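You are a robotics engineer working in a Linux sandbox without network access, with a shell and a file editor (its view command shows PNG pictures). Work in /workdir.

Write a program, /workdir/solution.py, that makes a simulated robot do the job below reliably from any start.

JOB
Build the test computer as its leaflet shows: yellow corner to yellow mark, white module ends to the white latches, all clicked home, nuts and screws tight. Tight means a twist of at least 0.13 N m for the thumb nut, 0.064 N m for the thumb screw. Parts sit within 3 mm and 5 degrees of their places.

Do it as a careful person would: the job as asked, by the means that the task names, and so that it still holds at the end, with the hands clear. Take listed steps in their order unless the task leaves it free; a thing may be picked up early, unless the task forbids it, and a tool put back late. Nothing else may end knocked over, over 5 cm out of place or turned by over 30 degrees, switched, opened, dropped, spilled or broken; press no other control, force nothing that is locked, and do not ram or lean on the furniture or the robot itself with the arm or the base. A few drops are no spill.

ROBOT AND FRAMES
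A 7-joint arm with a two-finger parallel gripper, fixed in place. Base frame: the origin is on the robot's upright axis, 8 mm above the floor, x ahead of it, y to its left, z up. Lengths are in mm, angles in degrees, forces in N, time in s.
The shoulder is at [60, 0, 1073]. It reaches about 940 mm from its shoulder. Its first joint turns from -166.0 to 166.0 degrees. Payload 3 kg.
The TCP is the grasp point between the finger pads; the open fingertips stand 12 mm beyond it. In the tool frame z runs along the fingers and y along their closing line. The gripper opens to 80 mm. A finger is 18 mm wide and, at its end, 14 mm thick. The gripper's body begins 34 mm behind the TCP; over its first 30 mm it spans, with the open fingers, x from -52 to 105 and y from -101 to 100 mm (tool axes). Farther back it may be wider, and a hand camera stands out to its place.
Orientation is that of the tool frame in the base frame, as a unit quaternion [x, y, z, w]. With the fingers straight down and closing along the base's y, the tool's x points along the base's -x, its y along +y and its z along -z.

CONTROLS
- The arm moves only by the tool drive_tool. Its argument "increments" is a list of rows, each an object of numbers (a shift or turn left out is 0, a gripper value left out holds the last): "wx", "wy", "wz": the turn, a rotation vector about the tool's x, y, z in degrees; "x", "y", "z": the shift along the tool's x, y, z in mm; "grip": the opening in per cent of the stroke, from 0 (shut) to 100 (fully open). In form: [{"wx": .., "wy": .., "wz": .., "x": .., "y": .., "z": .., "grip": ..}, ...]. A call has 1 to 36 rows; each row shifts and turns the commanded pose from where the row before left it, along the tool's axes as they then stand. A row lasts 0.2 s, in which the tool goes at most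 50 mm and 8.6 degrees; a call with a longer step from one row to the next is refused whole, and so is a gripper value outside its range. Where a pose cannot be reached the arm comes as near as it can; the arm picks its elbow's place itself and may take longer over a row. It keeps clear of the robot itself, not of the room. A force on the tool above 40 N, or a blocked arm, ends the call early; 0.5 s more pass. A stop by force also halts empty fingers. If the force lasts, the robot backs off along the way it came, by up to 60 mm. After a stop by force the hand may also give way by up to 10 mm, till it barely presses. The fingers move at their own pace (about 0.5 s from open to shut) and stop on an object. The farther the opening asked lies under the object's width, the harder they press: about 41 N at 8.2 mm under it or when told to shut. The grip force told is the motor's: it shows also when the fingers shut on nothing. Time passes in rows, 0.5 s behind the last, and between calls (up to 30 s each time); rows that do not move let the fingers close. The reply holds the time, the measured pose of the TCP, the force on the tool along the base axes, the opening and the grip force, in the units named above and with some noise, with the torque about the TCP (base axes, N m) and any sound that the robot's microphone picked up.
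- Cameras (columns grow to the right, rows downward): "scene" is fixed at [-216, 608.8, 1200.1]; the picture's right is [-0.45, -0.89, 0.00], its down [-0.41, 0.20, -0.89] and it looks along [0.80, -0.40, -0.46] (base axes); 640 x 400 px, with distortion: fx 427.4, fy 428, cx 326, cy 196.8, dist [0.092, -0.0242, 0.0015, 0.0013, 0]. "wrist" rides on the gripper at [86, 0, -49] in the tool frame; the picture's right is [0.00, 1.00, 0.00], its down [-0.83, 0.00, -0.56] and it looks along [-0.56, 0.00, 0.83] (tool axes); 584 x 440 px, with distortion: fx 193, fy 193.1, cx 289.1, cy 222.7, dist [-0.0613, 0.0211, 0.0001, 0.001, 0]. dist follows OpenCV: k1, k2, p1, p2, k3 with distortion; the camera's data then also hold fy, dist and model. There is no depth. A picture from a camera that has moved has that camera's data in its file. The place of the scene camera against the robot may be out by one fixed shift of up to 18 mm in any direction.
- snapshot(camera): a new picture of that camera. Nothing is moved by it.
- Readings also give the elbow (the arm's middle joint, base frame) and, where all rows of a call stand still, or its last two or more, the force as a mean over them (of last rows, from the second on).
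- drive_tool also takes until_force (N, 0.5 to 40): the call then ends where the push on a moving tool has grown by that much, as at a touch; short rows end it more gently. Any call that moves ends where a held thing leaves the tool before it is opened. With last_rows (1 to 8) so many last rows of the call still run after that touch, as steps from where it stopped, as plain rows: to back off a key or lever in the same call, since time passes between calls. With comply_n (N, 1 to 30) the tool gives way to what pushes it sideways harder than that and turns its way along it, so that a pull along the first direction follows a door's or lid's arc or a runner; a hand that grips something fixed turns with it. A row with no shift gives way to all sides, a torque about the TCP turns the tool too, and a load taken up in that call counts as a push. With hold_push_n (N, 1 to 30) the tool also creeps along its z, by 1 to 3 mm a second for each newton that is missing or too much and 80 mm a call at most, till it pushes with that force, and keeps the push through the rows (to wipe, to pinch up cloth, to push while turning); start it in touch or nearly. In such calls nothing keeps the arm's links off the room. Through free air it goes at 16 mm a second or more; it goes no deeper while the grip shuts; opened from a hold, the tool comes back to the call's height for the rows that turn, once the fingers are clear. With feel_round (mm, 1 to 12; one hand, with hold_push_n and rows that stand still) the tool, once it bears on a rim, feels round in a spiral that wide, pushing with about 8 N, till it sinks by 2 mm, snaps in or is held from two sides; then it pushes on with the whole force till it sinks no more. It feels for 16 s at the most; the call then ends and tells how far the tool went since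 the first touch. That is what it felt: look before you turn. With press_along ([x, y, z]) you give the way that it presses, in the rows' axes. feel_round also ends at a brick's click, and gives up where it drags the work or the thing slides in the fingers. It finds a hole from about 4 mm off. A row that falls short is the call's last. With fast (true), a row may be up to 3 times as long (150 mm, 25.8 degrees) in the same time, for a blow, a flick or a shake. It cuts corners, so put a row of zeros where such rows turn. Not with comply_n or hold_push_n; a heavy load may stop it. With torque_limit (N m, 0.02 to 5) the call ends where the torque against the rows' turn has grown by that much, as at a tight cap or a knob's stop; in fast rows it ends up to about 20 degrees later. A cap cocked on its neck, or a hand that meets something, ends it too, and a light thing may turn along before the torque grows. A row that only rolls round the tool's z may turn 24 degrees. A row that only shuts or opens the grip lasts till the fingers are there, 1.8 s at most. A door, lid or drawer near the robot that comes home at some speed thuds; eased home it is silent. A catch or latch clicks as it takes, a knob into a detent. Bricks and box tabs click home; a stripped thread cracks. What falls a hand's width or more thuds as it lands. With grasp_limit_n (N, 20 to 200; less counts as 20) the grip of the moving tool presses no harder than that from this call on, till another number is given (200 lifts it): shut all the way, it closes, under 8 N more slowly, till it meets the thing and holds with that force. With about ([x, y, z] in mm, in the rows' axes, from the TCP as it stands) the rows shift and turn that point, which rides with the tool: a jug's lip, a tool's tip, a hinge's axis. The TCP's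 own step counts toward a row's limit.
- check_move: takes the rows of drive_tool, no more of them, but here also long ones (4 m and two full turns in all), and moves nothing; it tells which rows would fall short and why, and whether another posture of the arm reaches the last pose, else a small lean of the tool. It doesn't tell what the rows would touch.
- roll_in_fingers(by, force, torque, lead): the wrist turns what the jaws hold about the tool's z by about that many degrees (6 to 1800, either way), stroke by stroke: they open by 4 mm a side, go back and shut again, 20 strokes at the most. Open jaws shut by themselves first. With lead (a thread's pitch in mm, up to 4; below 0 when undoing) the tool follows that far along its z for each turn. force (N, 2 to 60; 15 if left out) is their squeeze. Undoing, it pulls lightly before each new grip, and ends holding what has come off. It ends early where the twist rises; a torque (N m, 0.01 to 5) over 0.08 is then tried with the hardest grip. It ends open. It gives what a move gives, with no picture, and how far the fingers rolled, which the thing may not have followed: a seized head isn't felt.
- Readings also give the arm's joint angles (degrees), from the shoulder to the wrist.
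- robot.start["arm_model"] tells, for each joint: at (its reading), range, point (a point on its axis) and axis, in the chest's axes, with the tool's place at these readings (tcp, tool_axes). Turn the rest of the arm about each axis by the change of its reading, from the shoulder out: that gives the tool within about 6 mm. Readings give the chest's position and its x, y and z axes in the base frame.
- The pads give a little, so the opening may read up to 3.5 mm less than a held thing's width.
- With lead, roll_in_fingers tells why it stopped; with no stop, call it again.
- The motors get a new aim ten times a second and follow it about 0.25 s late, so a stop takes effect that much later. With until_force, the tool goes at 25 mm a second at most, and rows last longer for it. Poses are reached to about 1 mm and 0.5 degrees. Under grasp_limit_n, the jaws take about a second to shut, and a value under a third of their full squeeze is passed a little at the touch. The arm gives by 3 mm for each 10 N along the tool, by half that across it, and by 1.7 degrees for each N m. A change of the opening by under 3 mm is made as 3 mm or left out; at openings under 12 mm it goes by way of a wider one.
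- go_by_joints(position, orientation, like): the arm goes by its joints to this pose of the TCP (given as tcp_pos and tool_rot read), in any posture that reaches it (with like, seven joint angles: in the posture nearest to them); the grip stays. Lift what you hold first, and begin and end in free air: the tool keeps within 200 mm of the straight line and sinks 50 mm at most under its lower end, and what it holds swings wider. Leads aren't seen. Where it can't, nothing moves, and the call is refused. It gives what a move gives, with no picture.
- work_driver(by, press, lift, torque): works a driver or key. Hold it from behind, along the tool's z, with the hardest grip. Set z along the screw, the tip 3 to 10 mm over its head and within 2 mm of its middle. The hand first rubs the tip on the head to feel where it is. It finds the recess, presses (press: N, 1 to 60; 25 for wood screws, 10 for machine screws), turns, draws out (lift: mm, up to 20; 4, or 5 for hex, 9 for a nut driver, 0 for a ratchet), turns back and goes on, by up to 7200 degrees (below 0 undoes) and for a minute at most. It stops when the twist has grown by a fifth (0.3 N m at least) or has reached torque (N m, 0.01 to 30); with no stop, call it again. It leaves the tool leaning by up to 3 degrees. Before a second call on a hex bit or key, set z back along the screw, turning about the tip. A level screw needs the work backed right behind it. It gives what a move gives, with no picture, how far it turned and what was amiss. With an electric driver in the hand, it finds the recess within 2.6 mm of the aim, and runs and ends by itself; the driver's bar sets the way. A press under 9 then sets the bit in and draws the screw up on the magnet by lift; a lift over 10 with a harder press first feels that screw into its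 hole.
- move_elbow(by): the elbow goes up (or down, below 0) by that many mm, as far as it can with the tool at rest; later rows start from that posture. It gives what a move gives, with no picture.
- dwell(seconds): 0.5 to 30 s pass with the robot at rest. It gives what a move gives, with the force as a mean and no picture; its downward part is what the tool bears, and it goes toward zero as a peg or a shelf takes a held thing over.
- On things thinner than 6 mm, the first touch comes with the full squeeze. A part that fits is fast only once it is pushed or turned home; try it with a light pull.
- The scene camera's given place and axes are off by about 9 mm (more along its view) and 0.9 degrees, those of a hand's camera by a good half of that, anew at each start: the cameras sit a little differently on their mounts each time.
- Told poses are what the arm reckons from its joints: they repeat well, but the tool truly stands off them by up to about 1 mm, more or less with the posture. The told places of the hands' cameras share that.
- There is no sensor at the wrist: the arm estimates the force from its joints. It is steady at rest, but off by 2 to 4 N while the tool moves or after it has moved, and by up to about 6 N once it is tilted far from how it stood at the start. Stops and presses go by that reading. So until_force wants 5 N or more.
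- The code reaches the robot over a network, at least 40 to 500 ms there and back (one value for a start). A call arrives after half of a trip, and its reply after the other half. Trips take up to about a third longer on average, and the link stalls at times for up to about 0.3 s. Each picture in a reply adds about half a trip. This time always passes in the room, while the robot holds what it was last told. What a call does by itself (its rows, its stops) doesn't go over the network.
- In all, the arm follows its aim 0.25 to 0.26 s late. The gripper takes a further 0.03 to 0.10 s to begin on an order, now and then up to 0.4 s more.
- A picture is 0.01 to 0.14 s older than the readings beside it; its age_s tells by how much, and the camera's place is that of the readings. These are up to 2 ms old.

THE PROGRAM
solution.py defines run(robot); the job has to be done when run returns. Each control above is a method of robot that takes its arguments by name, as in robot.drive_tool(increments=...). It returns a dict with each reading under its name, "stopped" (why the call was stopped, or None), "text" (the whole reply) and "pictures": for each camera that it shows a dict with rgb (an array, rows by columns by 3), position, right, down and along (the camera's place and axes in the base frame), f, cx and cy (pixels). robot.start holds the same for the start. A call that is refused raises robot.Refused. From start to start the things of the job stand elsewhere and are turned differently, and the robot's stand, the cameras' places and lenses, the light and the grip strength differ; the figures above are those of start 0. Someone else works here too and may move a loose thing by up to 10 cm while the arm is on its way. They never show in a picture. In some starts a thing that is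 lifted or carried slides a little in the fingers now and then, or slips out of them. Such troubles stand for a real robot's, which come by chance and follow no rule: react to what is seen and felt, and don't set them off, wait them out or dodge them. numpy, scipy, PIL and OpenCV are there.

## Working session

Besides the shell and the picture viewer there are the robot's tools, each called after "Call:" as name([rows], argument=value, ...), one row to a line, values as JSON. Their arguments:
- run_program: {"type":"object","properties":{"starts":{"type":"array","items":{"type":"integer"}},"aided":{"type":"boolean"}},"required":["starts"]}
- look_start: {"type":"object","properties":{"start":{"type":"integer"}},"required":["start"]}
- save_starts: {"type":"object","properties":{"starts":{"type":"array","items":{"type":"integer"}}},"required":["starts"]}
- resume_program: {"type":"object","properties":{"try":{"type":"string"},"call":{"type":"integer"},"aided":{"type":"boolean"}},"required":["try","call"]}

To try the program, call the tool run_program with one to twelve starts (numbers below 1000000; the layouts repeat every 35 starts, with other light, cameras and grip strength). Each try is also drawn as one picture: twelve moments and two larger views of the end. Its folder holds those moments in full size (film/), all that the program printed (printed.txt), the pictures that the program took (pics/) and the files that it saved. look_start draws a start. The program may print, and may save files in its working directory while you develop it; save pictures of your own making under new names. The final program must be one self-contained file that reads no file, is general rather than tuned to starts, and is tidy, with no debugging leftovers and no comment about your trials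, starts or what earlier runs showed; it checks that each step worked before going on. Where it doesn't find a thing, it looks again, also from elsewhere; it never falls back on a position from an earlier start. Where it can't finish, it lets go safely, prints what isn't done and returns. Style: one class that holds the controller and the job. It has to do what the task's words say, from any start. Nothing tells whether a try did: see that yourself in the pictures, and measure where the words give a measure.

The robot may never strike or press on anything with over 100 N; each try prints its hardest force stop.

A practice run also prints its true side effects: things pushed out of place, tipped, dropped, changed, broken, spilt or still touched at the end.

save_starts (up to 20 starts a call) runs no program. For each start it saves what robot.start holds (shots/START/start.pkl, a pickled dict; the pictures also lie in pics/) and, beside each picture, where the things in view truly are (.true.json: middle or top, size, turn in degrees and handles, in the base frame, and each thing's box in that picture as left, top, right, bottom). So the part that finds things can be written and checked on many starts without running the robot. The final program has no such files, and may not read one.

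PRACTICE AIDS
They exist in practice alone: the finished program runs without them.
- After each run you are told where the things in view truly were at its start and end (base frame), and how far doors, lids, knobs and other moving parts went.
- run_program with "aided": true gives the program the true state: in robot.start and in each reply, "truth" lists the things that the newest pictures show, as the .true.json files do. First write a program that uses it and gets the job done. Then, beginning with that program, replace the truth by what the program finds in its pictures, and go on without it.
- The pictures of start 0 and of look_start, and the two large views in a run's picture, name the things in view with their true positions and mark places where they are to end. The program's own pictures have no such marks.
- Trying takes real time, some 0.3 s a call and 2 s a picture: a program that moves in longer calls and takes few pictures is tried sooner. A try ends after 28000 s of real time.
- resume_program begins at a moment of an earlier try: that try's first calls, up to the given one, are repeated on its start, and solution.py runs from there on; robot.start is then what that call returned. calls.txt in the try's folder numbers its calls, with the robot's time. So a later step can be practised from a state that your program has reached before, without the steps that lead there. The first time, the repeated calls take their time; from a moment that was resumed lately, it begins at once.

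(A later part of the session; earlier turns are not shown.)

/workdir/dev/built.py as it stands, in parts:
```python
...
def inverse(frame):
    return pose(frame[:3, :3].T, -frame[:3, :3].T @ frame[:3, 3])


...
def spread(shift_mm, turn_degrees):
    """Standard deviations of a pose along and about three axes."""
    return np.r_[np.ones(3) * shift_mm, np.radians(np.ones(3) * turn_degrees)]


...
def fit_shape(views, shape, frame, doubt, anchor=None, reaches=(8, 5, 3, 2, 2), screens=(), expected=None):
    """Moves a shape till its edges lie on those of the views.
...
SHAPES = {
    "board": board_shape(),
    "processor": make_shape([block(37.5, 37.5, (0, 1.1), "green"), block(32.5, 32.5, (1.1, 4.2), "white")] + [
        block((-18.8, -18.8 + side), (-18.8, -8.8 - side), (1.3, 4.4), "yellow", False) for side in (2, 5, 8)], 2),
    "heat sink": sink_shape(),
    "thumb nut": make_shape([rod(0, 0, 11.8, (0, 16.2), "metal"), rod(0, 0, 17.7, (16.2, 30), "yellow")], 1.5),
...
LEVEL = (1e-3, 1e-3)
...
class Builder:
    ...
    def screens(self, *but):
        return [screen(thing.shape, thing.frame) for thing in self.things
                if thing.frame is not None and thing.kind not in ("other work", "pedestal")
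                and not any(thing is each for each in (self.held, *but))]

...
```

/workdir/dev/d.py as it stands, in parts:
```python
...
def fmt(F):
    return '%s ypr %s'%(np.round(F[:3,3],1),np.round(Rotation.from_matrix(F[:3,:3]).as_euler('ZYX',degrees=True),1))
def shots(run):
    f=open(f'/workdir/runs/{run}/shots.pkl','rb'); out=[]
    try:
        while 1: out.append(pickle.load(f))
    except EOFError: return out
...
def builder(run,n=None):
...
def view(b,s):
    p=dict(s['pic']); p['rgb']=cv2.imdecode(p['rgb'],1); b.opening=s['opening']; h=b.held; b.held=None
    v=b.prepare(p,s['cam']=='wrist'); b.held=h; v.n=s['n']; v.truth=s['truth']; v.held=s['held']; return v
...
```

```bash
cd /workdir; cat src/b_vision.py | sed -n 1,447p
```

```text
from a_geom import *  # DEV
# ---------------------------------------------------------------- colours

# Hue range in degrees and saturation range of each paint, after white balance.
HUES = {"teal": (152, 190, 0.30, 1.2), "green": (80, 154, 0.15, 1.2), "yellow": (33, 62, 0.42, 1.2),
        "red": (-9, 13, 0.48, 1.2), "orange": (14, 32, 0.56, 1.2), "copper": (9, 29, 0.40, 0.85),
        "blue": (208, 240, 0.35, 1.2), "pink": (-28, 4, 0.17, 0.52)}
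PAINTS = list(HUES) + ["nickel", "white", "black", "metal", "fins", "any"]
BEYOND = len(PAINTS)


def ramp(values, edge, width):
    """From 0 to 1 as the values pass an edge; from 1 to 0 if the width is negative."""
    return np.minimum(np.maximum(values * (1 / width) + (0.5 - edge / width), 0), 1)


def colours(view, pixels):
    """Hue, saturation, lightness and local contrast at these pixels; the bench's lightness is about 0.55."""
    return tones(sample(view.image, pixels), view.gains)


def tones(values, gains):
    out = np.empty((4,) + values.shape[:-1], np.float32)
    if values.size:
        balanced = (values[..., :3] * gains + 0.02).astype(np.float32).reshape(1, -1, 3)
        out[:3] = cv2.cvtColor(balanced, cv2.COLOR_RGB2HSV)[0].T.reshape(out[:3].shape)
        out[3] = values[..., 3] / 20000
    return out


def likeness(colour, paint):
    """From 0 to 1, how much colours look like a paint."""
    hue, strength, light, _ = colour
    if paint in HUES:
        low, high, weakest, strongest = HUES[paint]
        off = np.abs(hue - (low + high) / 2 % 360)
        return (ramp(np.minimum(off, 360 - off), (high - low) / 2, -8) * ramp(strength, weakest, 0.14)
                * ramp(strength, strongest, -0.14) * ramp(light * strength, 0.03, 0.03))
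    if paint == "nickel":
        return ramp(strength, 0.26, -0.16) * ramp(light, 0.17, 0.14)
    if paint == "white":
        return ramp(strength, 0.3, -0.2) * ramp(light, 0.33, 0.25)
    if paint == "black":
        return ramp(light, 0.42, -0.2) * ramp(light * strength, 0.1, -0.08)
    if paint in ("metal", "fins"):
        return 0.4 + 0.6 * ramp(strength, 0.3, -0.25)
    return np.full_like(hue, 0.8)


def showing(colour, paint):
    """Like likeness, but the smooth grey of the bench does not pass for metal, nor bench or board for any paint."""
    _, strength, light, contrast = colour
    like = likeness(colour, paint)
    if paint == "nickel":
        like *= ramp(contrast, 0.018, 0.024)
    if paint in ("metal", "fins", "any"):
        odd = 0.55 * ramp(light, 0.42, -0.1) if paint == "fins" else ramp(strength, 0.22, 0.1)
        like *= np.maximum(np.maximum(ramp(contrast, 0.035, 0.04), ramp(light, 0.8, 0.15)), odd)
    if paint == "any":
        like *= 1 - np.maximum(likeness(colour, "teal"), likeness(colour, "black"))
    return like


def evidence(colour, paint):
    """From -1 to 1, whether colours are those of a part with that paint; about 0 where it is dark."""
    like = showing(colour, paint)
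    if paint in HUES:
        like = np.maximum(like, 0.42 * ramp(colour[2], 0.24, -0.12))
    return (2 * like - 1) * (paint != "any")


# ---------------------------------------------------------------- shapes

def block(x, y, z, paint, edges=True):
    """A box from its ranges along the axes; a single number is a width about zero."""
    low, high = np.array([(-s / 2, s / 2) if np.isscalar(s) else sorted(s) for s in (x, y, z)], float).T
    return Record(low=low, high=high, paint=PAINTS.index(paint), round=False, edges=edges)


def rod(x, y, diameter, z, paint, edges=True):
    """A cylinder along z."""
    solid = block(about(x, diameter), about(y, diameter), z, paint, edges)
    solid.round = True
    return solid


def about(middle, width):
    return middle - width / 2, middle + width / 2


def make_shape(solids, spacing=2.5):
    """Gathers solids into arrays, with sample points along their edges."""
    shape = Record(solids=solids, spacing=spacing, **{name: np.array([getattr(solid, name) for solid in solids])
                                                      for name in ("low", "high", "paint", "round")})
    rows = []
    for index, solid in enumerate(solids):
        size = solid.high - solid.low
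        counts = np.clip(size / spacing, 1, 24).astype(int)
        shares = [(np.arange(count) + 0.5) / count for count in counts]
        if solid.edges and solid.round:
            for angle in np.linspace(0, 2 * np.pi, max(8, 3 * counts[0]), endpoint=False):
                cos, sin = np.cos(angle), np.sin(angle)
                rows += [(index, 0.5 + cos / 2, 0.5 + sin / 2, end, -sin, cos, 0, 0) for end in (0, 1)]
            rows += [(index, 0.5, 0.5, share, 0, 0, 1, side)
                     for share in shares[2] for side in (-1, 1) if size[2] > 1.5]
        elif solid.edges:
            for axis, first, second in itertools.product(np.flatnonzero(size > 1.5), (0, 1), (0, 1)):
                rows += [(index, *np.roll([share, first, second], axis), *np.eye(3)[axis], 0)
                         for share in shares[axis]]
    rows = np.array(rows).reshape(-1, 8)
    shape.owner, shape.share, shape.tangent, shape.flank = (
        rows[:, 0].astype(int), rows[:, 1:4], rows[:, 4:7], rows[:, 7])
    shape.middle = (shape.low.min(0) + shape.high.max(0)) / 2
    shape.size = shape.high.max(0) - shape.low.min(0)
    return shape


def cast(shape, eye, ways, grow=0.0):
    """Rays from one point in the shape's frame: distance, solid and face axis of their first hits."""
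    middle, half = (shape.low + shape.high) / 2 - eye, (shape.high - shape.low) / 2 + grow
    solid, ray = np.nonzero((middle @ ways.T) ** 2 > (norm(middle) ** 2 - norm(half) ** 2)[:, None])
    way, middle, half = ways.T[:, ray] + 1e-9, middle.T[:, solid], half.T[:, solid]
    centre, span = middle / way, half / np.abs(way)
    curved = np.flatnonzero(shape.round[solid])
    if len(curved):
        (dx, dy), (x, y) = way[:2, curved], middle[:2, curved]
        flat = dx * dx + dy * dy
        inside = half[0, curved] ** 2 * flat - (x * dy - y * dx) ** 2
        centre[:2, curved] = (x * dx + y * dy) / flat
        span[:2, curved] = np.copysign(np.sqrt(np.abs(inside)), inside) / flat
    enter, leave = centre - span, centre + span
    distance = np.maximum(np.maximum(enter[0], enter[1]), enter[2])
    hits = np.flatnonzero((distance < np.minimum(np.minimum(leave[0], leave[1]), leave[2])) & (distance > 0))
    hits = hits[np.argsort(-distance[hits], kind="stable")]
    first, which, face = np.full(len(ways), 1e6), np.full(len(ways), -1), np.full(len(ways), -1)
    first[ray[hits]], which[ray[hits]], face[ray[hits]] = distance[hits], solid[hits], enter[:, hits].argmax(0)
    return first, which, face


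def screen(shape, frame):
    """A shape at a pose, as something that may hide other things."""
    return Record(shape=shape, back=inverse(frame), ball=(*carry(frame, shape.middle), norm(shape.size) / 2))


def in_sight(view, points, screens, grow=1.0, slack=3.0):
    """Which points lie in the picture with neither the hand nor one of the screens before them."""
    pixels, eye = project(view, points), view.eye[:3, 3]
    lengths = norm(points - eye)
    inside = (pixels > 4) & (pixels < view.size - 5)
    seen = inside[:, 0] & inside[:, 1] & (free_range(view, pixels) > lengths - 3)
    if screens and seen.any():
        ways = (points - eye) / lengths[:, None]
        balls = np.array([each.ball for each in screens])
        middles = balls[:, :3] - eye
        near = (middles @ ways.T) ** 2 > (norm(middles) ** 2 - (balls[:, 3] + grow) ** 2)[:, None]
        for k in np.flatnonzero(near.any(1)):
            index = np.flatnonzero(seen & near[k])
            shape, back = screens[k].shape, screens[k].back
            ends = carry(back, np.vstack([eye, points[index] - slack * ways[index]])).T - shape.middle[:, None]
            if np.all(np.maximum(ends.min(1), -ends.max(1)) < shape.size / 2 + grow):
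                first = cast(shape, carry(back, eye), ways[index] @ back[:3, :3].T, grow)[0]
                seen[index] = first > lengths[index] - slack
    return seen


def cover_of(view, shape, frame, grow=0.5):
    """For every second pixel, how far away a shape lies there."""
    ways = rays(view, all_pixels(view, 2)) @ frame[:3, :3]
    eye = carry(inverse(frame), view.eye[:3, 3])
    ranges = [cast(shape, eye, part, grow)[0] for part in np.array_split(ways.reshape(-1, 3), 10)]
    return np.concatenate(ranges).reshape(ways.shape[:2]).astype(np.float32)


# ---------------------------------------------------------------- fitting shapes to pictures

def edge_points(shape, eye):
    low, size = shape.low[shape.owner], (shape.high - shape.low)[shape.owner]
    points = low + size * shape.share
    toward = eye[:2] - points[:, :2]
    swing = np.arccos(np.minimum(size[:, 0] / 2 / np.maximum(norm(toward), 1e-6), 1))
    angle = np.arctan2(toward[:, 1], toward[:, 0]) + shape.flank * swing
    points[:, :2] += (np.abs(shape.flank) * size[:, 0] / 2)[:, None] * np.c_[np.cos(angle), np.sin(angle)]
    return points


def visible_edges(view, shape, frame, screens=()):
    """The edge points of a shape that the view should show, with the paints on their two sides."""
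    eye = carry(inverse(frame), view.eye[:3, 3])
    points = edge_points(shape, eye)
    index = np.flatnonzero(cast(shape, eye, unit(points - eye), -0.02)[0] > norm(points - eye) - 0.3)
    index = index[in_sight(view, carry(frame, points[index]), screens)]
    points, tangent = points[index], shape.tangent[index]
    way = unit(points - eye)
    across = unit(np.cross(tangent, way))
    sides = [cast(shape, eye, unit(way + side * across * 0.9 / view.focal[0])) for side in (-1, 1)]
    paints = np.array([np.where(side[1] < 0, BEYOND, shape.paint[side[1]]) for side in sides])
    crease = paints[0] == paints[1]
    keep = (~crease | (sides[0][2] != sides[1][2])) & (norm(np.cross(tangent, way)) > 0.2)
    pixels = project(view, carry(frame, points))
    along = unit(project(view, carry(frame, points + 0.1 * tangent)) - pixels)
    normal = np.c_[-along[:, 1], along[:, 0]]
    normal *= np.sign(np.sum(normal * (project(view, carry(frame, points + 0.1 * across)) - pixels), 1))[:, None]
    return Record(index=index[keep], points=points[keep], pixels=pixels[keep], normal=normal[keep],
                  paints=paints[:, keep], crease=crease[keep])


def match_edges(view, edges, reach):
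    """Seeks each edge along its normal; adds how far off it lies, in pixels, and how well it shows."""
    steps = np.arange(-np.ceil(reach) - 2, np.ceil(reach) + 2.1, 0.5)
    lines = edges.pixels[:, None] + edges.normal[:, None] * steps[:, None]
    sideways = (edges.normal[:, ::-1] * (0.7, -0.7))[:, None]
    values = sum(sample(view.image, lines + side * sideways) * np.float32(0.5) for side in (-1, 1))
    colour = tones(values, view.gains)
    change = (values[:, 4:-2, :3] - values[:, 2:-4, :3]) * view.gains
    slope = np.sqrt(np.abs(1.5 * norm(change) ** 2 - 3.5 * (change @ np.full(3, 1 / 3)) ** 2))
    slope *= 0.7 / (0.2 + colour[2].mean(1, keepdims=True))
    warm = np.any(edges.paints == PAINTS.index("nickel"), axis=0) & ~edges.crease
    warmth = np.log(values[warm, :, :3] + 800) @ (1, -0.5, -0.5)
    slope[warm] = np.hypot(0.7 * slope[warm], 2.0 * (warmth[:, 4:-2] - warmth[:, 2:-4]))
    fits = np.ones((2,) + slope.shape)
    for paint in np.unique(edges.paints[edges.paints < BEYOND]):
        for side, near in ((0, np.s_[:-6]), (1, np.s_[6:])):
            rows = edges.paints[side] == paint
            fits[side, rows] = 0.12 + 0.88 * likeness(colour[:, rows, near], PAINTS[paint])
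            if paint < len(HUES):
                rows = (edges.paints[side] == BEYOND) & (edges.paints[1 - side] == paint)
                fits[side, rows] = 1 - 0.6 * likeness(colour[:, rows, near], PAINTS[paint])
    peak = (slope[:, 1:-1] >= slope[:, :-2]) & (slope[:, 1:-1] > slope[:, 2:])
    clear = np.maximum(slope - 0.006, 0)
    quality = (clear / (clear + 0.025) * fits[0] * fits[1])[:, 1:-1] * peak
    best = np.argmax(quality * np.exp(-0.5 * (steps[4:-4] / reach) ** 2), axis=1)
    row = np.arange(len(best))
    before, top, after = (slope[row, best + k] for k in range(3))
    edges.offset = steps[4:-4][best] + 0.25 * np.clip((after - before) / (2 * top - before - after + 1e-9), -1, 1)
    edges.quality = quality[row, best]
    return edges


def edge_rows(view, frame, edges):
    """How the edge offsets change with a small motion of the shape in its own frame."""
    seen = inverse(view.eye) @ frame
    base = to_pixels(view, carry(seen, edges.points))
    slide = np.column_stack([np.sum((to_pixels(view, carry(seen, edges.points + 0.01 * axis)) - base)
                                    * edges.normal, 1) / 0.01 for axis in np.eye(3)])
    return np.hstack([slide, np.cross(edges.points, slide)])


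def edge_weights(edges, misses, reach):
    scale = max(0.45, 0.35 * reach)
    return edges.quality * np.where(edges.crease, 0.4, 1.0) / (1 + (misses / scale) ** 2) ** 2


def spread(shift_mm, turn_degrees):
    """Standard deviations of a pose along and about three axes."""
    return np.r_[np.ones(3) * shift_mm, np.radians(np.ones(3) * turn_degrees)]


def solve_edges(found, rows, reach, doubt, gone):
    """The step that brings matched edges together, heedless of outliers, and the share that then fit."""
    edges = Record(**{name: np.concatenate([getattr(each, name) for each in found])
                      for name in ("offset", "quality", "crease")})
    step = np.zeros(len(doubt))
    if len(rows) < 8:
        return step, 0.0
    for width in (3, 1.5, 1, 1):
        weights = edge_weights(edges, edges.offset - rows @ step, reach * width)
        step = np.linalg.solve((rows.T * weights) @ rows + np.diag(doubt ** -2.0),
                               (rows.T * weights) @ edges.offset - gone / doubt ** 2)
    close = edges.quality * np.exp(-0.5 * ((edges.offset - rows @ step) / 0.7) ** 2)
    return step, np.average(close, weights=np.where(edges.crease, 0.2, 1.0))


def fit_shape(views, shape, frame, doubt, anchor=None, reaches=(8, 5, 3, 2, 2), screens=(), expected=None):
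    """Moves a shape till its edges lie on those of the views.

    doubt tells how far it may move from the expected pose, along and about the anchor's axes.
    Returns the pose and a score from 0 to 1.
    """
    expected = frame if expected is None else expected
    anchor = pose(None, carry(expected, shape.middle)) if anchor is None else anchor
    local = inverse(expected) @ anchor
    score = 0.0
    for reach in reaches:
        found = [match_edges(view, visible_edges(view, shape, frame, screens), reach) for view in views]
        rows = np.vstack([edge_rows(view, frame, each) for view, each in zip(views, found)]) @ adjoint(local)
        step, score = solve_edges(found, rows, reach, doubt, step_of(inverse(anchor) @ frame @ local))
        frame = frame @ local @ nudge(step) @ inverse(local)
    return frame, score


def skin(shape, spacing):
    """Points on the outer faces of a shape, with their normals, paints and areas."""
    rows = []
    for solid in shape.solids:
        size, middle = solid.high - solid.low, (solid.high + solid.low) / 2
        counts = np.maximum(np.round(size / spacing), 1).astype(int)
        lines = [solid.low[k] + size[k] * (np.arange(counts[k]) + 0.5) / counts[k] for k in range(3)]
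        for axis, side in itertools.product((2,) if solid.round else range(3), (-1, 1)):
            level = [middle[axis] + side * size[axis] / 2]
            area = np.prod(np.delete(size / counts, axis))
            rows += [(*point, *(side * np.eye(3)[axis]), solid.paint, area)
                     for point in itertools.product(*lines[:axis], level, *lines[axis + 1:])
                     if not solid.round or norm(point[:2] - middle[:2]) < size[0] / 2]
        around = max(6, 3 * counts[0]) if solid.round else 0
        for angle in np.linspace(0, 2 * np.pi, around, endpoint=False):
            out = np.array([np.cos(angle), np.sin(angle)])
            rows += [(*(middle[:2] + out * size[0] / 2), z, *out, 0, solid.paint,
                      np.pi * size[0] * size[2] / around / counts[2]) for z in lines[2]]
    rows = np.array(rows)
    rows = rows[distance_to(shape, rows[:, :3] + 0.03 * rows[:, 3:6]) > 0.01]
    return Record(points=rows[:, :3], normals=rows[:, 3:6], paint=rows[:, 6].astype(int), area=rows[:, 7])


def distance_to(shape, points):
    """Signed distances of points, given in the shape's frame, from its surface."""
    half = (shape.high - shape.low) / 2
    off = np.abs(points[:, None] - (shape.high + shape.low) / 2)
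    over = off - half
    over[:, shape.round, 0] = norm(off[:, shape.round, :2]) - half[shape.round, 0]
    over[:, shape.round, 1] = -1e3
    return (norm(np.maximum(over, 0)) + np.minimum(over.max(2), 0)).min(1)


def outline(shape):
    """Points along all edges of a shape."""
    if not hasattr(shape, "outline"):
        points = []
        for solid in shape.solids:
            size, middle = solid.high - solid.low, (solid.high + solid.low) / 2
            lines = [np.linspace(solid.low[k], solid.high[k], int(size[k] / shape.spacing) + 2) for k in range(3)]
            if solid.round:
                points += [(*(middle[:2] + size[0] / 2 * np.array([np.cos(angle), np.sin(angle)])), z)
                           for angle in np.arange(12) * np.pi / 6 for z in (*lines[2][:-1:3], solid.high[2])]
            else:
                ends = list(zip(solid.low, solid.high))
                for axis in range(3):
                    points += itertools.product(*ends[:axis], lines[axis], *ends[axis + 1:])
        shape.outline = np.unique(np.round(points, 1), axis=0)
    return shape.outline


def gap(first, first_frame, second, second_frame, limit):
    """The distance between two shapes, or the limit if that is less."""
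    reach = (norm(first.size) + norm(second.size)) / 2
    if norm(carry(first_frame, first.middle) - carry(second_frame, second.middle)) < reach + limit:
        relative = inverse(first_frame) @ second_frame
        for shape, other, frame in ((first, second, relative), (second, first, inverse(relative))):
            points = carry(frame, outline(other))
            near = np.all(np.abs(points - shape.middle) < shape.size / 2 + limit, axis=1)
            if near.any():
                limit = min(limit, distance_to(shape, points[near]).min())
    return limit


def blobs(mask, least):
    """The middles of a mask's connected regions, the largest first."""
    _, _, stats, middles = cv2.connectedComponentsWithStats(mask.astype(np.uint8))
    areas = stats[:, cv2.CC_STAT_AREA]
    return [middles[k] for k in 1 + np.argsort(-areas[1:]) if areas[k] >= least]


def fit_mount(views, shape, frame, error, reaches):
    """Fits the camera's error on its mount together with the pose of a level shape seen from all round."""
    doubt = np.r_[spread(30, (0.03, 0.03, 5)), spread(8, 1)]
    score = 0.0
    for reach in reaches:
        found, rows = [], []
        for view in views:
            view.eye = view.told @ error
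            found.append(match_edges(view, visible_edges(view, shape, frame), reach))
            own = edge_rows(view, frame, found[-1])
            rows.append(np.hstack([own, -own @ adjoint(inverse(frame) @ view.eye)]))
        level = pose(turn(Z, heading(frame[:, 0]))[:3, :3], frame[:3, 3])
        step, score = solve_edges(found, np.vstack(rows), reach, doubt,
                                  np.r_[step_of(inverse(level) @ frame), step_of(error)])
        frame, error = frame @ nudge(step[:6]), error @ nudge(step[6:])
    for view in views:
        view.eye = view.told @ error
    return frame, error, score


DIRECTIONS = unit(np.array([way for way in itertools.product(range(-2, 3), repeat=3) if np.abs(way).max() == 2]))


def patches(shape):
    """A coarse skin, with the directions from which each of its points can be seen."""
    if not hasattr(shape, "patches"):
        sides = np.sort(shape.size)
        shape.patches = faces = skin(shape, np.sqrt(sides[2] * (sides[1] + sides[0]) / 130))
        large = faces.area > 0.08 * np.median(faces.area)
        for name, values in list(vars(faces).items()):
            setattr(faces, name, values[large])
        eyes = shape.middle + DIRECTIONS * 8 * sides[2]
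        faces.open = np.array([(faces.normals @ way < 0.05) | (
            cast(shape, eye, unit(faces.points - eye))[0] > norm(faces.points - eye) - 0.2)
            for way, eye in zip(DIRECTIONS, eyes)])
    return shape.patches


def exposed(view, shape, frames, screens=()):
    """For each of many poses, the pixels of a shape's patches and the areas with which the view shows them."""
    faces, seen = patches(shape), inverse(view.eye) @ frames
    ways = -unit(np.einsum("kji,kj->ki", seen[:, :3, :3], seen[:, :3, 3]) + shape.middle)
    shown = np.maximum(ways @ faces.normals.T, 0) * faces.area * faces.open[np.argmax(ways @ DIRECTIONS.T, 1)]
    local = np.float32(seen[:, :3, :3] @ faces.points.T + seen[:, :3, 3:]).transpose(0, 2, 1)
    pixels = to_pixels(view, local)
    if screens:
        return pixels, shown * in_sight(view, carry(view.eye, local.reshape(-1, 3)), screens).reshape(shown.shape)
    return pixels, shown * (free_range(view, pixels) > 1.1 * local[..., 2])


def agreement(views, shape, frames, screens=()):
    """For each of many poses, how well the views show the shape's paints there: in all, and from -1 to 1."""
    paints = patches(shape).paint
    total, count = np.zeros(len(frames)), np.zeros(len(frames))
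    for view in views:
        pixels, shown = exposed(view, shape, frames, screens)
        for paint in np.unique(paints):
            rows, columns = np.nonzero((paints == paint) & (shown > 0))
            votes = evidence(colours(view, pixels[rows, columns]), PAINTS[paint]) * shown[rows, columns]
            total += np.bincount(rows, votes, len(frames))
        count += shown.sum(1)
    return total, total / np.maximum(count, 1e-6)


def search_shape(views, shape, frames, doubt, rounds=9, keep=4):
    """Improves the best of many guessed poses by random steps; returns them with their agreement."""
    chance = np.random.default_rng(0)
    frames = np.array(frames)
    totals = np.concatenate([agreement(views, shape, frames[k:k + 200])[0] for k in range(0, len(frames), 200)])
    leaders = []
    for frame in frames[np.argsort(-totals)[:150]]:
        if len(leaders) < keep and all(apart(frame, other)[1] > 35 or apart(frame, other)[0] > 40
                                       for other in leaders):
            leaders.append(frame)
    found = []
    for frame in leaders:
        for scale in np.geomspace(1, 0.12, rounds):
            steps = chance.normal(size=(48, 6)) * doubt * scale
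            steps[0] = 0
            middle = pose(None, carry(frame, shape.middle))
            tried = middle @ np.array([nudge(step) for step in steps]) @ inverse(middle) @ frame
            best = np.argsort(-agreement(views, shape, tried)[0])[:5]
            frame = middle @ nudge(np.average(steps[best], 0, (6, 4, 3, 2, 1))) @ inverse(middle) @ frame
        total, share = agreement(views, shape, frame[None])
        found.append(Record(frame=frame, total=total[0], share=share[0]))
    return sorted(found, key=lambda each: -each.total)
```

```bash
cd /workdir/runs/053_start250; sed -n 1733,1812p log.txt | cut -c1-230
```

```text
1326 [3148] check_move {'increments': '3 rows grip None'} -> {'every row is in reach': ''}
1327 [3149] drive_tool {'increments': '5 rows grip 100.0'} -> {'t': 2954.3, 'tcp_pos': [526.3, 405.6, 891.6], 'force': [0.2, -3.2, 0.4], 'ft_torque': [0.29, -0.23, -0.3], 'opening': 80.0, 'grip_force': 0.0, 'joint angles': [31.0, 
1328 [3150] snapshot {'camera': 'wrist'} -> {}
1329 [3150] check_move {'increments': '3 rows grip None'} -> {'every row is in reach': ''}
1330 [3151] drive_tool {'increments': '5 rows grip 100.0'} -> {'t': 2957.7, 'tcp_pos': [564.8, 355.6, 888.8], 'force': [1.6, -1.3, -1.4], 'mean force': [1.07, -0.98, -0.69], 'ft_torque': [0.04, 0.07, 0.05], 'opening': 80.0, 'grip_
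1331 [3152] snapshot {'camera': 'wrist'} -> {}
1332 [3153] check_move {'increments': '7 rows grip None'} -> {'every row is in reach': ''}
1333 [3154] drive_tool {'increments': '9 rows grip 100.0'} -> {'t': 2961.7, 'tcp_pos': [547.7, 422.8, 889.2], 'force': [1.6, -0.9, -1.3], 'mean force': [1.1, -0.98, -1.18], 'ft_torque': [-0.1, -0.01, -0.06], 'opening': 80.0, 'grip
1334 [3155] snapshot {'camera': 'wrist'} -> {}
# 1334 t=2962 INSPECT thumb screw 1.06 [ 0.1 -0.1 -0.9] ypr [-0.   0.1 -0.4] 
1335 [3156] drive_tool {'increments': '2 rows grip None'} -> {'t': 2963.8, 'tcp_pos': [547.7, 422.8, 889.2], 'force': [1.5, -0.9, -1.3], 'mean force': [1.55, -0.87, -1.28], 'ft_torque': [-0.1, -0.02, -0.07], 'opening': 80.0, 'grip
# 1335 t=2964 CHECKPOINT move done
1336 [3160] check_move {'increments': '8 rows grip None'} -> {'every row is in reach': ''}
1337 [3161] drive_tool {'increments': '10 rows grip 100.0'} -> {'t': 2970.1, 'tcp_pos': [258.8, 303.8, 846.8], 'force': [1.0, -3.3, 0.4], 'mean force': [0.65, -2.99, 0.15], 'ft_torque': [0.34, -0.12, 0.03], 'opening': 80.0, 'grip_
1338 [3162] snapshot {'camera': 'wrist'} -> {}
1339 [3163] check_move {'increments': '4 rows grip None'} -> {'every row is in reach': ''}
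1340 [3164] drive_tool {'increments': '6 rows grip 100.0'} -> {'t': 2973.6, 'tcp_pos': [332.0, 249.3, 843.7], 'force': [-0.2, 0.0, -0.8], 'mean force': [0.5, -0.32, -0.6], 'ft_torque': [-0.18, -0.21, -0.02], 'opening': 80.0, 'grip
1341 [3164] snapshot {'camera': 'wrist'} -> {}
1342 [3165] check_move {'increments': '5 rows grip None'} -> {'every row is in reach': ''}
1343 [3166] drive_tool {'increments': '7 rows grip 100.0'} -> {'t': 2977.4, 'tcp_pos': [179.0, 348.9, 843.6], 'force': [1.6, -0.2, -1.1], 'mean force': [0.99, 0.06, -1.04], 'ft_torque': [-0.18, 0.15, 0.02], 'opening': 80.0, 'grip_
1344 [3167] snapshot {'camera': 'wrist'} -> {}
# 1344 t=2977 close thumb screw 2.09 [-259.4 -151.5  -15.1] ypr [ 176.8   90.  -143.1]
# 1344 t=2977 PLAN thumb screw move 204 [-8.3  0.  17.1] ypr [180. -76.   0.] -> [-197.4  -30.5  -14.7] ypr [177.   90.    1.5]
1345 [3171] check_move {'increments': '6 rows grip None'} -> {'every row is in reach': ''}
1346 [3172] drive_tool {'increments': '8 rows grip 34.75'} -> {'t': 2984.1, 'tcp_pos': [233.4, 268.8, 786.4], 'force': [0.7, -0.9, 0.0], 'mean force': [1.36, -0.85, -0.61], 'ft_torque': [-0.03, -0.08, 0.09], 'opening': 27.6, 'grip
1347 [3173] snapshot {'camera': 'wrist'} -> {}
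# 1347 t=2984 hover thumb screw 1.33 2.09 [ 0.5 -0.3 -0.3] 
1348 [3175] drive_tool {'increments': '11 rows grip None', 'until_force': 10} -> {'t': 2988.1, 'tcp_pos': [232.6, 259.3, 749.9], 'force': [0.5, 0.4, -0.6], 'ft_torque': [-0.26, 0.0, -0.02], 'opening': 27.6, 'grip_force': 0.0, 'joi
1349 [3176] drive_tool {'increments': '3 rows grip 0.0', 'grasp_limit_n': 200} -> {'t': 2989.9, 'tcp_pos': [232.7, 259.4, 750.0], 'force': [0.6, 0.4, -0.6], 'mean force': [0.56, 0.33, -0.59], 'ft_torque': [-0.27, 0.0, -0.02], 'ope
# 1349 t=2990 closed 12.9 want 13.8 29.5 [0.6, 0.4, -0.6]
1350 [3178] drive_tool {'increments': '5 rows grip None', 'until_force': 16} -> {'t': 2991.8, 'tcp_pos': [233.1, 259.9, 775.4], 'force': [0.0, -1.6, -0.8], 'ft_torque': [-0.06, -0.08, -0.01], 'opening': 12.9, 'grip_force': 29.0, '
1351 [3179] drive_tool {'increments': '4 rows grip None'} -> {'t': 2993.6, 'tcp_pos': [232.7, 259.5, 810.1], 'force': [0.4, -1.2, -1.5], 'ft_torque': [-0.1, -0.15, -0.04], 'opening': 12.9, 'grip_force': 29.4, 'joint angles': [42.7
1352 [3180] snapshot {'camera': 'wrist'} -> {}
# 1352 t=2994 in hand thumb screw 12.9 False [(0.33, '-0.5 -0.6 -0.1d'), (0.41, '0.5 -1.8 -0.0d')]  was 
1353 [3181] check_move {'increments': '22 rows grip None'} -> {'every row is in reach': ''}
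1354 [3185] drive_tool {'increments': '24 rows grip None'} -> {'t': 3000.7, 'tcp_pos': [359.8, 309.7, 790.2], 'force': [0.3, -1.1, -0.8], 'mean force': [0.31, -0.82, -0.98], 'ft_torque': [0.16, 0.1, -0.07], 'opening': 12.7, 'grip_
1355 [3186] snapshot {'camera': 'wrist'} -> {}
# 1355 t=3001 in hand thumb screw 12.7 False [(0.39, '0.0 0.0 0.0d'), (0.41, '0.8 -0.7 0.0d')]  was 
1356 [3188] drive_tool {'increments': '5 rows grip None', 'until_force': 12} -> {'t': 3003.9, 'tcp_pos': [360.3, 309.9, 757.9], 'force': [0.6, -0.6, -1.3], 'ft_torque': [-0.04, 0.13, -0.15], 'opening': 12.7, 'grip_force': 29.0, 'j
1357 [3190] drive_tool {'increments': '7 rows grip None'} -> {'t': 3006.2, 'tcp_pos': [359.7, 309.6, 752.7], 'force': [1.1, -0.7, -0.2], 'mean force': [1.21, -0.55, -0.23], 'ft_torque': [-0.03, 0.1, 0.0], 'opening': 12.7, 'grip_fo
1358 [3191] drive_tool {'increments': '4 rows grip None'} -> {'t': 3008.0, 'tcp_pos': [360.3, 309.5, 750.3], 'force': [-0.8, -0.9, -0.1], 'mean force': [-0.9, -0.93, -0.05], 'ft_torque': [-0.07, -0.03, 0.05], 'opening': 12.7, 'gri
1359 [3193] drive_tool {'increments': '4 rows grip None'} -> {'t': 3009.7, 'tcp_pos': [360.3, 309.5, 749.9], 'force': [-1.9, -2.0, 5.3], 'mean force': [-1.92, -2.0, 5.31], 'ft_torque': [0.07, -0.02, -0.04], 'opening': 12.7, 'grip_
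# 1359 t=3010 touch [ 0.   0.2 -0.3] ypr [0.2 0.1 0.1] F [-1.92, -2.0, 5.31] T [0.07, -0.02, -0.04] op 12.7 {}
1360 [3194] drive_tool {'increments': '3 rows grip None'} -> {'t': 3011.3, 'tcp_pos': [360.3, 309.5, 749.9], 'force': [-0.6, -1.6, -0.4], 'mean force': [-0.63, -1.6, -0.13], 'ft_torque': [0.1, -0.02, -0.03], 'opening': 12.7, 'grip
1361 [3195] drive_tool {'increments': '3 rows grip 34.75', 'grasp_limit_n': 200} -> {'t': 3012.8, 'tcp_pos': [360.3, 309.6, 749.9], 'force': [-0.5, -1.6, -0.3], 'mean force': [-0.57, -1.54, -0.3], 'ft_torque': [0.1, 0.0, -0.03], '
1362 [3196] drive_tool {'increments': '5 rows grip None'} -> {'t': 3014.8, 'tcp_pos': [364.9, 301.2, 786.7], 'force': [0.0, 0.4, -0.2], 'ft_torque': [-0.12, -0.13, -0.37], 'opening': 27.8, 'grip_force': 0.1, 'joint angles': [32.4,
1363 [3197] drive_tool {'increments': '2 rows grip None'} -> {'t': 3016.1, 'tcp_pos': [364.8, 301.2, 786.6], 'force': [0.0, 0.4, -0.1], 'mean force': [0.01, 0.34, -0.15], 'ft_torque': [-0.12, -0.12, -0.37], 'opening': 27.8, 'grip_
# 1363 t=3016 CHECKPOINT move done
1364 [3201] check_move {'increments': '5 rows grip None'} -> {'every row is in reach': ''}
1365 [3203] drive_tool {'increments': '7 rows grip 100.0'} -> {'t': 3021.9, 'tcp_pos': [396.8, 219.3, 843.0], 'force': [1.9, 0.0, -1.0], 'mean force': [0.68, 0.6, -2.29], 'ft_torque': [-0.16, 0.15, 0.1], 'opening': 80.0, 'grip_for
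1366 [3204] snapshot {'camera': 'wrist'} -> {}
1367 [3205] check_move {'increments': '20 rows grip None'} -> {'every row is in reach': ''}
1368 [3208] drive_tool {'increments': '22 rows grip 100.0'} -> {'t': 3028.7, 'tcp_pos': [420.9, 317.9, 846.9], 'force': [2.3, 0.3, -1.9], 'mean force': [2.18, 0.49, -2.35], 'ft_torque': [-0.18, 0.08, 0.04], 'opening': 80.0, 'grip_
1369 [3208] snapshot {'camera': 'wrist'} -> {}
1370 [3209] check_move {'increments': '8 rows grip None'} -> {'every row is in reach': ''}
1371 [3210] drive_tool {'increments': '10 rows grip 100.0'} -> {'t': 3032.9, 'tcp_pos': [375.3, 363.5, 846.9], 'force': [1.5, -0.3, -1.3], 'mean force': [1.89, -0.21, -1.64], 'ft_torque': [-0.12, 0.04, -0.03], 'opening': 80.0, 'gr
1372 [3211] snapshot {'camera': 'wrist'} -> {}
# 1372 t=3033 close thumb screw 1.45 [-198.1  -31.6  -14.6] ypr [177.   90.   -0.6]
# 1372 t=3033 level 1.45 [0.  0.1]
# 1372 t=3033 PLAN thumb screw fit 94 [-9.3  0.  21.3] ypr [180.  46. 180.] -> [-98.  135.   64.7] ypr [-140.    0.    0.]
1373 [3213] check_move {'increments': '20 rows grip None'} -> {'every row is in reach': ''}
1374 [3215] drive_tool {'increments': '22 rows grip 34.375'} -> {'t': 3040.4, 'tcp_pos': [342.9, 334.8, 778.6], 'force': [1.2, -0.9, 0.9], 'mean force': [1.61, -0.69, 0.91], 'ft_torque': [0.05, 0.07, 0.55], 'opening': 27.8, 'grip_
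1375 [3217] move_elbow {'by': 300} -> {'t': 3042.1, 'tcp_pos': [342.9, 334.7, 778.9], 'force': [3.2, -0.1, -0.6], 'ft_torque': [-0.29, 0.06, 0.14], 'opening': 27.8, 'grip_force': 0.0, 'joint angles': [80.6, 29.8, -18.4, 131.0, -36
1376 [3217] snapshot {'camera': 'wrist'} -> {}
# 1376 t=3042 hover thumb screw 2.03 1.45 [ 1.5  0.7 -1. ] 
1377 [3219] drive_tool {'increments': '11 rows grip None', 'until_force': 10} -> {'t': 3046.1, 'tcp_pos': [356.8, 311.8, 751.4], 'force': [2.1, 0.3, 1.7], 'ft_torque': [-0.18, 0.02, 0.3], 'opening': 27.8, 'grip_force': 0.1, 'joint
1378 [3220] drive_tool {'increments': '3 rows grip 0.0', 'grasp_limit_n': 200} -> {'t': 3048.0, 'tcp_pos': [356.7, 311.9, 751.5], 'force': [1.7, 0.4, 1.5], 'mean force': [1.81, 0.44, 1.57], 'ft_torque': [-0.22, -0.02, 0.32], 'open
# 1378 t=3048 closed 12.7 want 13.5 29.0 [1.7, 0.4, 1.5]
1379 [3222] drive_tool {'increments': '5 rows grip None', 'until_force': 16} -> {'t': 3050.1, 'tcp_pos': [357.1, 312.2, 776.5], 'force': [3.3, 0.8, 1.7], 'ft_torque': [-0.2, 0.11, 0.13], 'opening': 12.7, 'grip_force': 28.9, 'joint
1380 [3224] drive_tool {'increments': '4 rows grip None'} -> {'t': 3051.9, 'tcp_pos': [356.5, 311.7, 811.2], 'force': [3.4, -0.8, 0.0], 'ft_torque': [-0.16, 0.07, -0.03], 'opening': 12.7, 'grip_force': 29.3, 'joint angles': [79.2,
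1381 [3225] snapshot {'camera': 'wrist'} -> {}
# 1381 t=3052 in hand thumb screw 12.7 False [(0.34, '0.1 0.2 0.1d'), (0.35, '0.1 0.2 0.1d')]  was 
1382 [3226] check_move {'increments': '15 rows grip None'} -> {'every row is in reach': ''}
1383 [3230] drive_tool {'increments': '17 rows grip None'} -> {'t': 3057.4, 'tcp_pos': [571.7, 303.6, 883.2], 'force': [-0.1, 0.0, -0.1], 'mean force': [0.07, -0.31, -0.13], 'ft_torque': [0.22, -0.07, -0.24], 'opening': 12.7, 'gri
1384 [3231] snapshot {'camera': 'wrist'} -> {}
# 1384 t=3057 in hand thumb screw 12.7 False [(0.42, '0.1 0.2 -0.0d'), (0.42, '0.2 0.3 -0.1d')]  was 
# 1384 t=3057 base 0.07 [-0.18 -0.11  0.1 ]
1385 [3234] drive_tool {'increments': '4 rows grip None', 'until_force': 12} -> {'t': 3060.3, 'tcp_pos': [571.1, 303.8, 857.1], 'force': [0.7, -2.1, 0.3], 'ft_torque': [0.17, 0.15, -0.45], 'opening': 12.7, 'grip_force': 28.8, 'joi
1386 [3235] drive_tool {'increments': '2 rows grip None', 'until_force': 12} -> {'t': 3061.7, 'tcp_pos': [571.1, 303.8, 857.4], 'force': [0.8, -2.1, 0.3], 'ft_torque': [0.16, 0.15, -0.44], 'opening': 12.7, 'grip_force': 29.0, 'joi
1387 [3236] drive_tool {'increments': '2 rows grip None'} -> {'t': 3063.1, 'tcp_pos': [571.1, 303.8, 857.4], 'force': [0.7, -2.1, 0.3], 'mean force': [0.74, -2.1, 0.3], 'ft_torque': [0.16, 0.14, -0.44], 'opening': 12.7, 'grip_forc
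```

```bash
cd /workdir/dev; export OMP_NUM_THREADS=1 OPENBLAS_NUM_THREADS=1; cat > t90.py <<'E'
from d import *
r='053_start250'; b=builder(r,1335); S=[s for s in shots(r) if 1325<s['n']<1392]
for s in S:
    if s['cam']!='wrist': continue
    v=view(b,s); sc=b.screens(b.things[0])
    t=time.time()
    f,score=fit_shape([v],SHAPES['board'],b.board,spread((4,4,.01),(*LEVEL,1.5)),reaches=(8,5,3,2),screens=sc)
    f2,score2=fit_shape([v],SHAPES['board'],b.board,spread((20,20,.01),(*LEVEL,4)),reaches=(40,25,14,8,5,3,2),screens=sc)
    print(s['n'],round(score,2),fmt(inverse(b.board)@f),'|',round(score2,2),fmt(inverse(b.board)@f2),round(time.time()-t,1))
E
python3 t90.py
```

```text
1328 0.25 [ 0.1 -0.2 -0. ] ypr [0. 0. 0.] | 0.26 [ 0.1 -0.2  0. ] ypr [0. 0. 0.] 0.0
1331 0.27 [-0.2 -0.1  0. ] ypr [ 0. -0.  0.] | 0.27 [-0.2 -0.   0. ] ypr [ 0. -0.  0.] 0.0
1334 0.39 [ 0.5  0.2 -0. ] ypr [ 0.1 -0.   0. ] | 0.39 [ 0.5  0.1 -0. ] ypr [ 0.1 -0.   0. ] 0.0
1338 0.41 [ 0.3 -0.2 -0. ] ypr [-0.1  0.  -0. ] | 0.42 [ 0.3 -0.2 -0. ] ypr [-0.1  0.  -0. ] 0.0
1341 0.48 [ 0.  -0.1 -0. ] ypr [ 0. -0.  0.] | 0.48 [ 0.  -0.1 -0. ] ypr [ 0. -0.  0.] 0.1
1344 0.5 [ 0.3  0.3 -0. ] ypr [ 0.1 -0.   0. ] | 0.5 [ 0.3  0.3 -0. ] ypr [ 0.1 -0.   0. ] 0.0
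1347 0.32 [ 0.1 -0.3 -0. ] ypr [-0.1  0.  -0. ] | 0.31 [ 0.1 -0.3 -0. ] ypr [-0.1  0.  -0. ] 0.0
1352 0.37 [ 0.1 -0.1 -0. ] ypr [ 0. -0.  0.] | 0.37 [ 0.1 -0.1 -0. ] ypr [ 0. -0.  0.] 0.0
1355 0.35 [ 0.5  1.6 -0. ] ypr [-0. -0. -0.] | 0.35 [ 0.5  1.6 -0. ] ypr [-0. -0. -0.] 0.0
1366 0.08 [-0.2 -1.5  0. ] ypr [ 0.3 -0.   0. ] | 0.27 [21.7 -3.7 -0. ] ypr [ 2.1 -0.   0. ] 0.1
1369 0.08 [ 2.4 -5.6 -0. ] ypr [ 1.4 -0.   0. ] | 0.33 [21.9 -4.  -0. ] ypr [ 2.1 -0.   0. ] 0.0
1372 0.05 [ 3.6  1.1 -0. ] ypr [-1.1  0.  -0. ] | 0.44 [21.5 -4.  -0. ] ypr [ 1.6 -0.   0. ] 0.0
1376 0.05 [ 0.4  1.9 -0. ] ypr [ 0.3 -0.   0. ] | 0.26 [22.9 -3.9 -0. ] ypr [ 2.1 -0.   0. ] 0.0
1381 0.05 [ 1.8 -4.7 -0. ] ypr [ 0.5 -0.   0. ] | 0.32 [22.6 -3.7 -0. ] ypr [ 2. -0.  0.] 0.1
1384 0.09 [-1.4 -1.2  0. ] ypr [-0.5  0.  -0. ] | 0.07 [ -1.7 -12.    0. ] ypr [-1.3  0.  -0. ] 0.1
1388 0.11 [-0.4  0.2  0. ] ypr [-0.1  0.  -0. ] | 0.12 [ 6.5 -8.6 -0. ] ypr [ 3.2 -0.   0. ] 0.1
```

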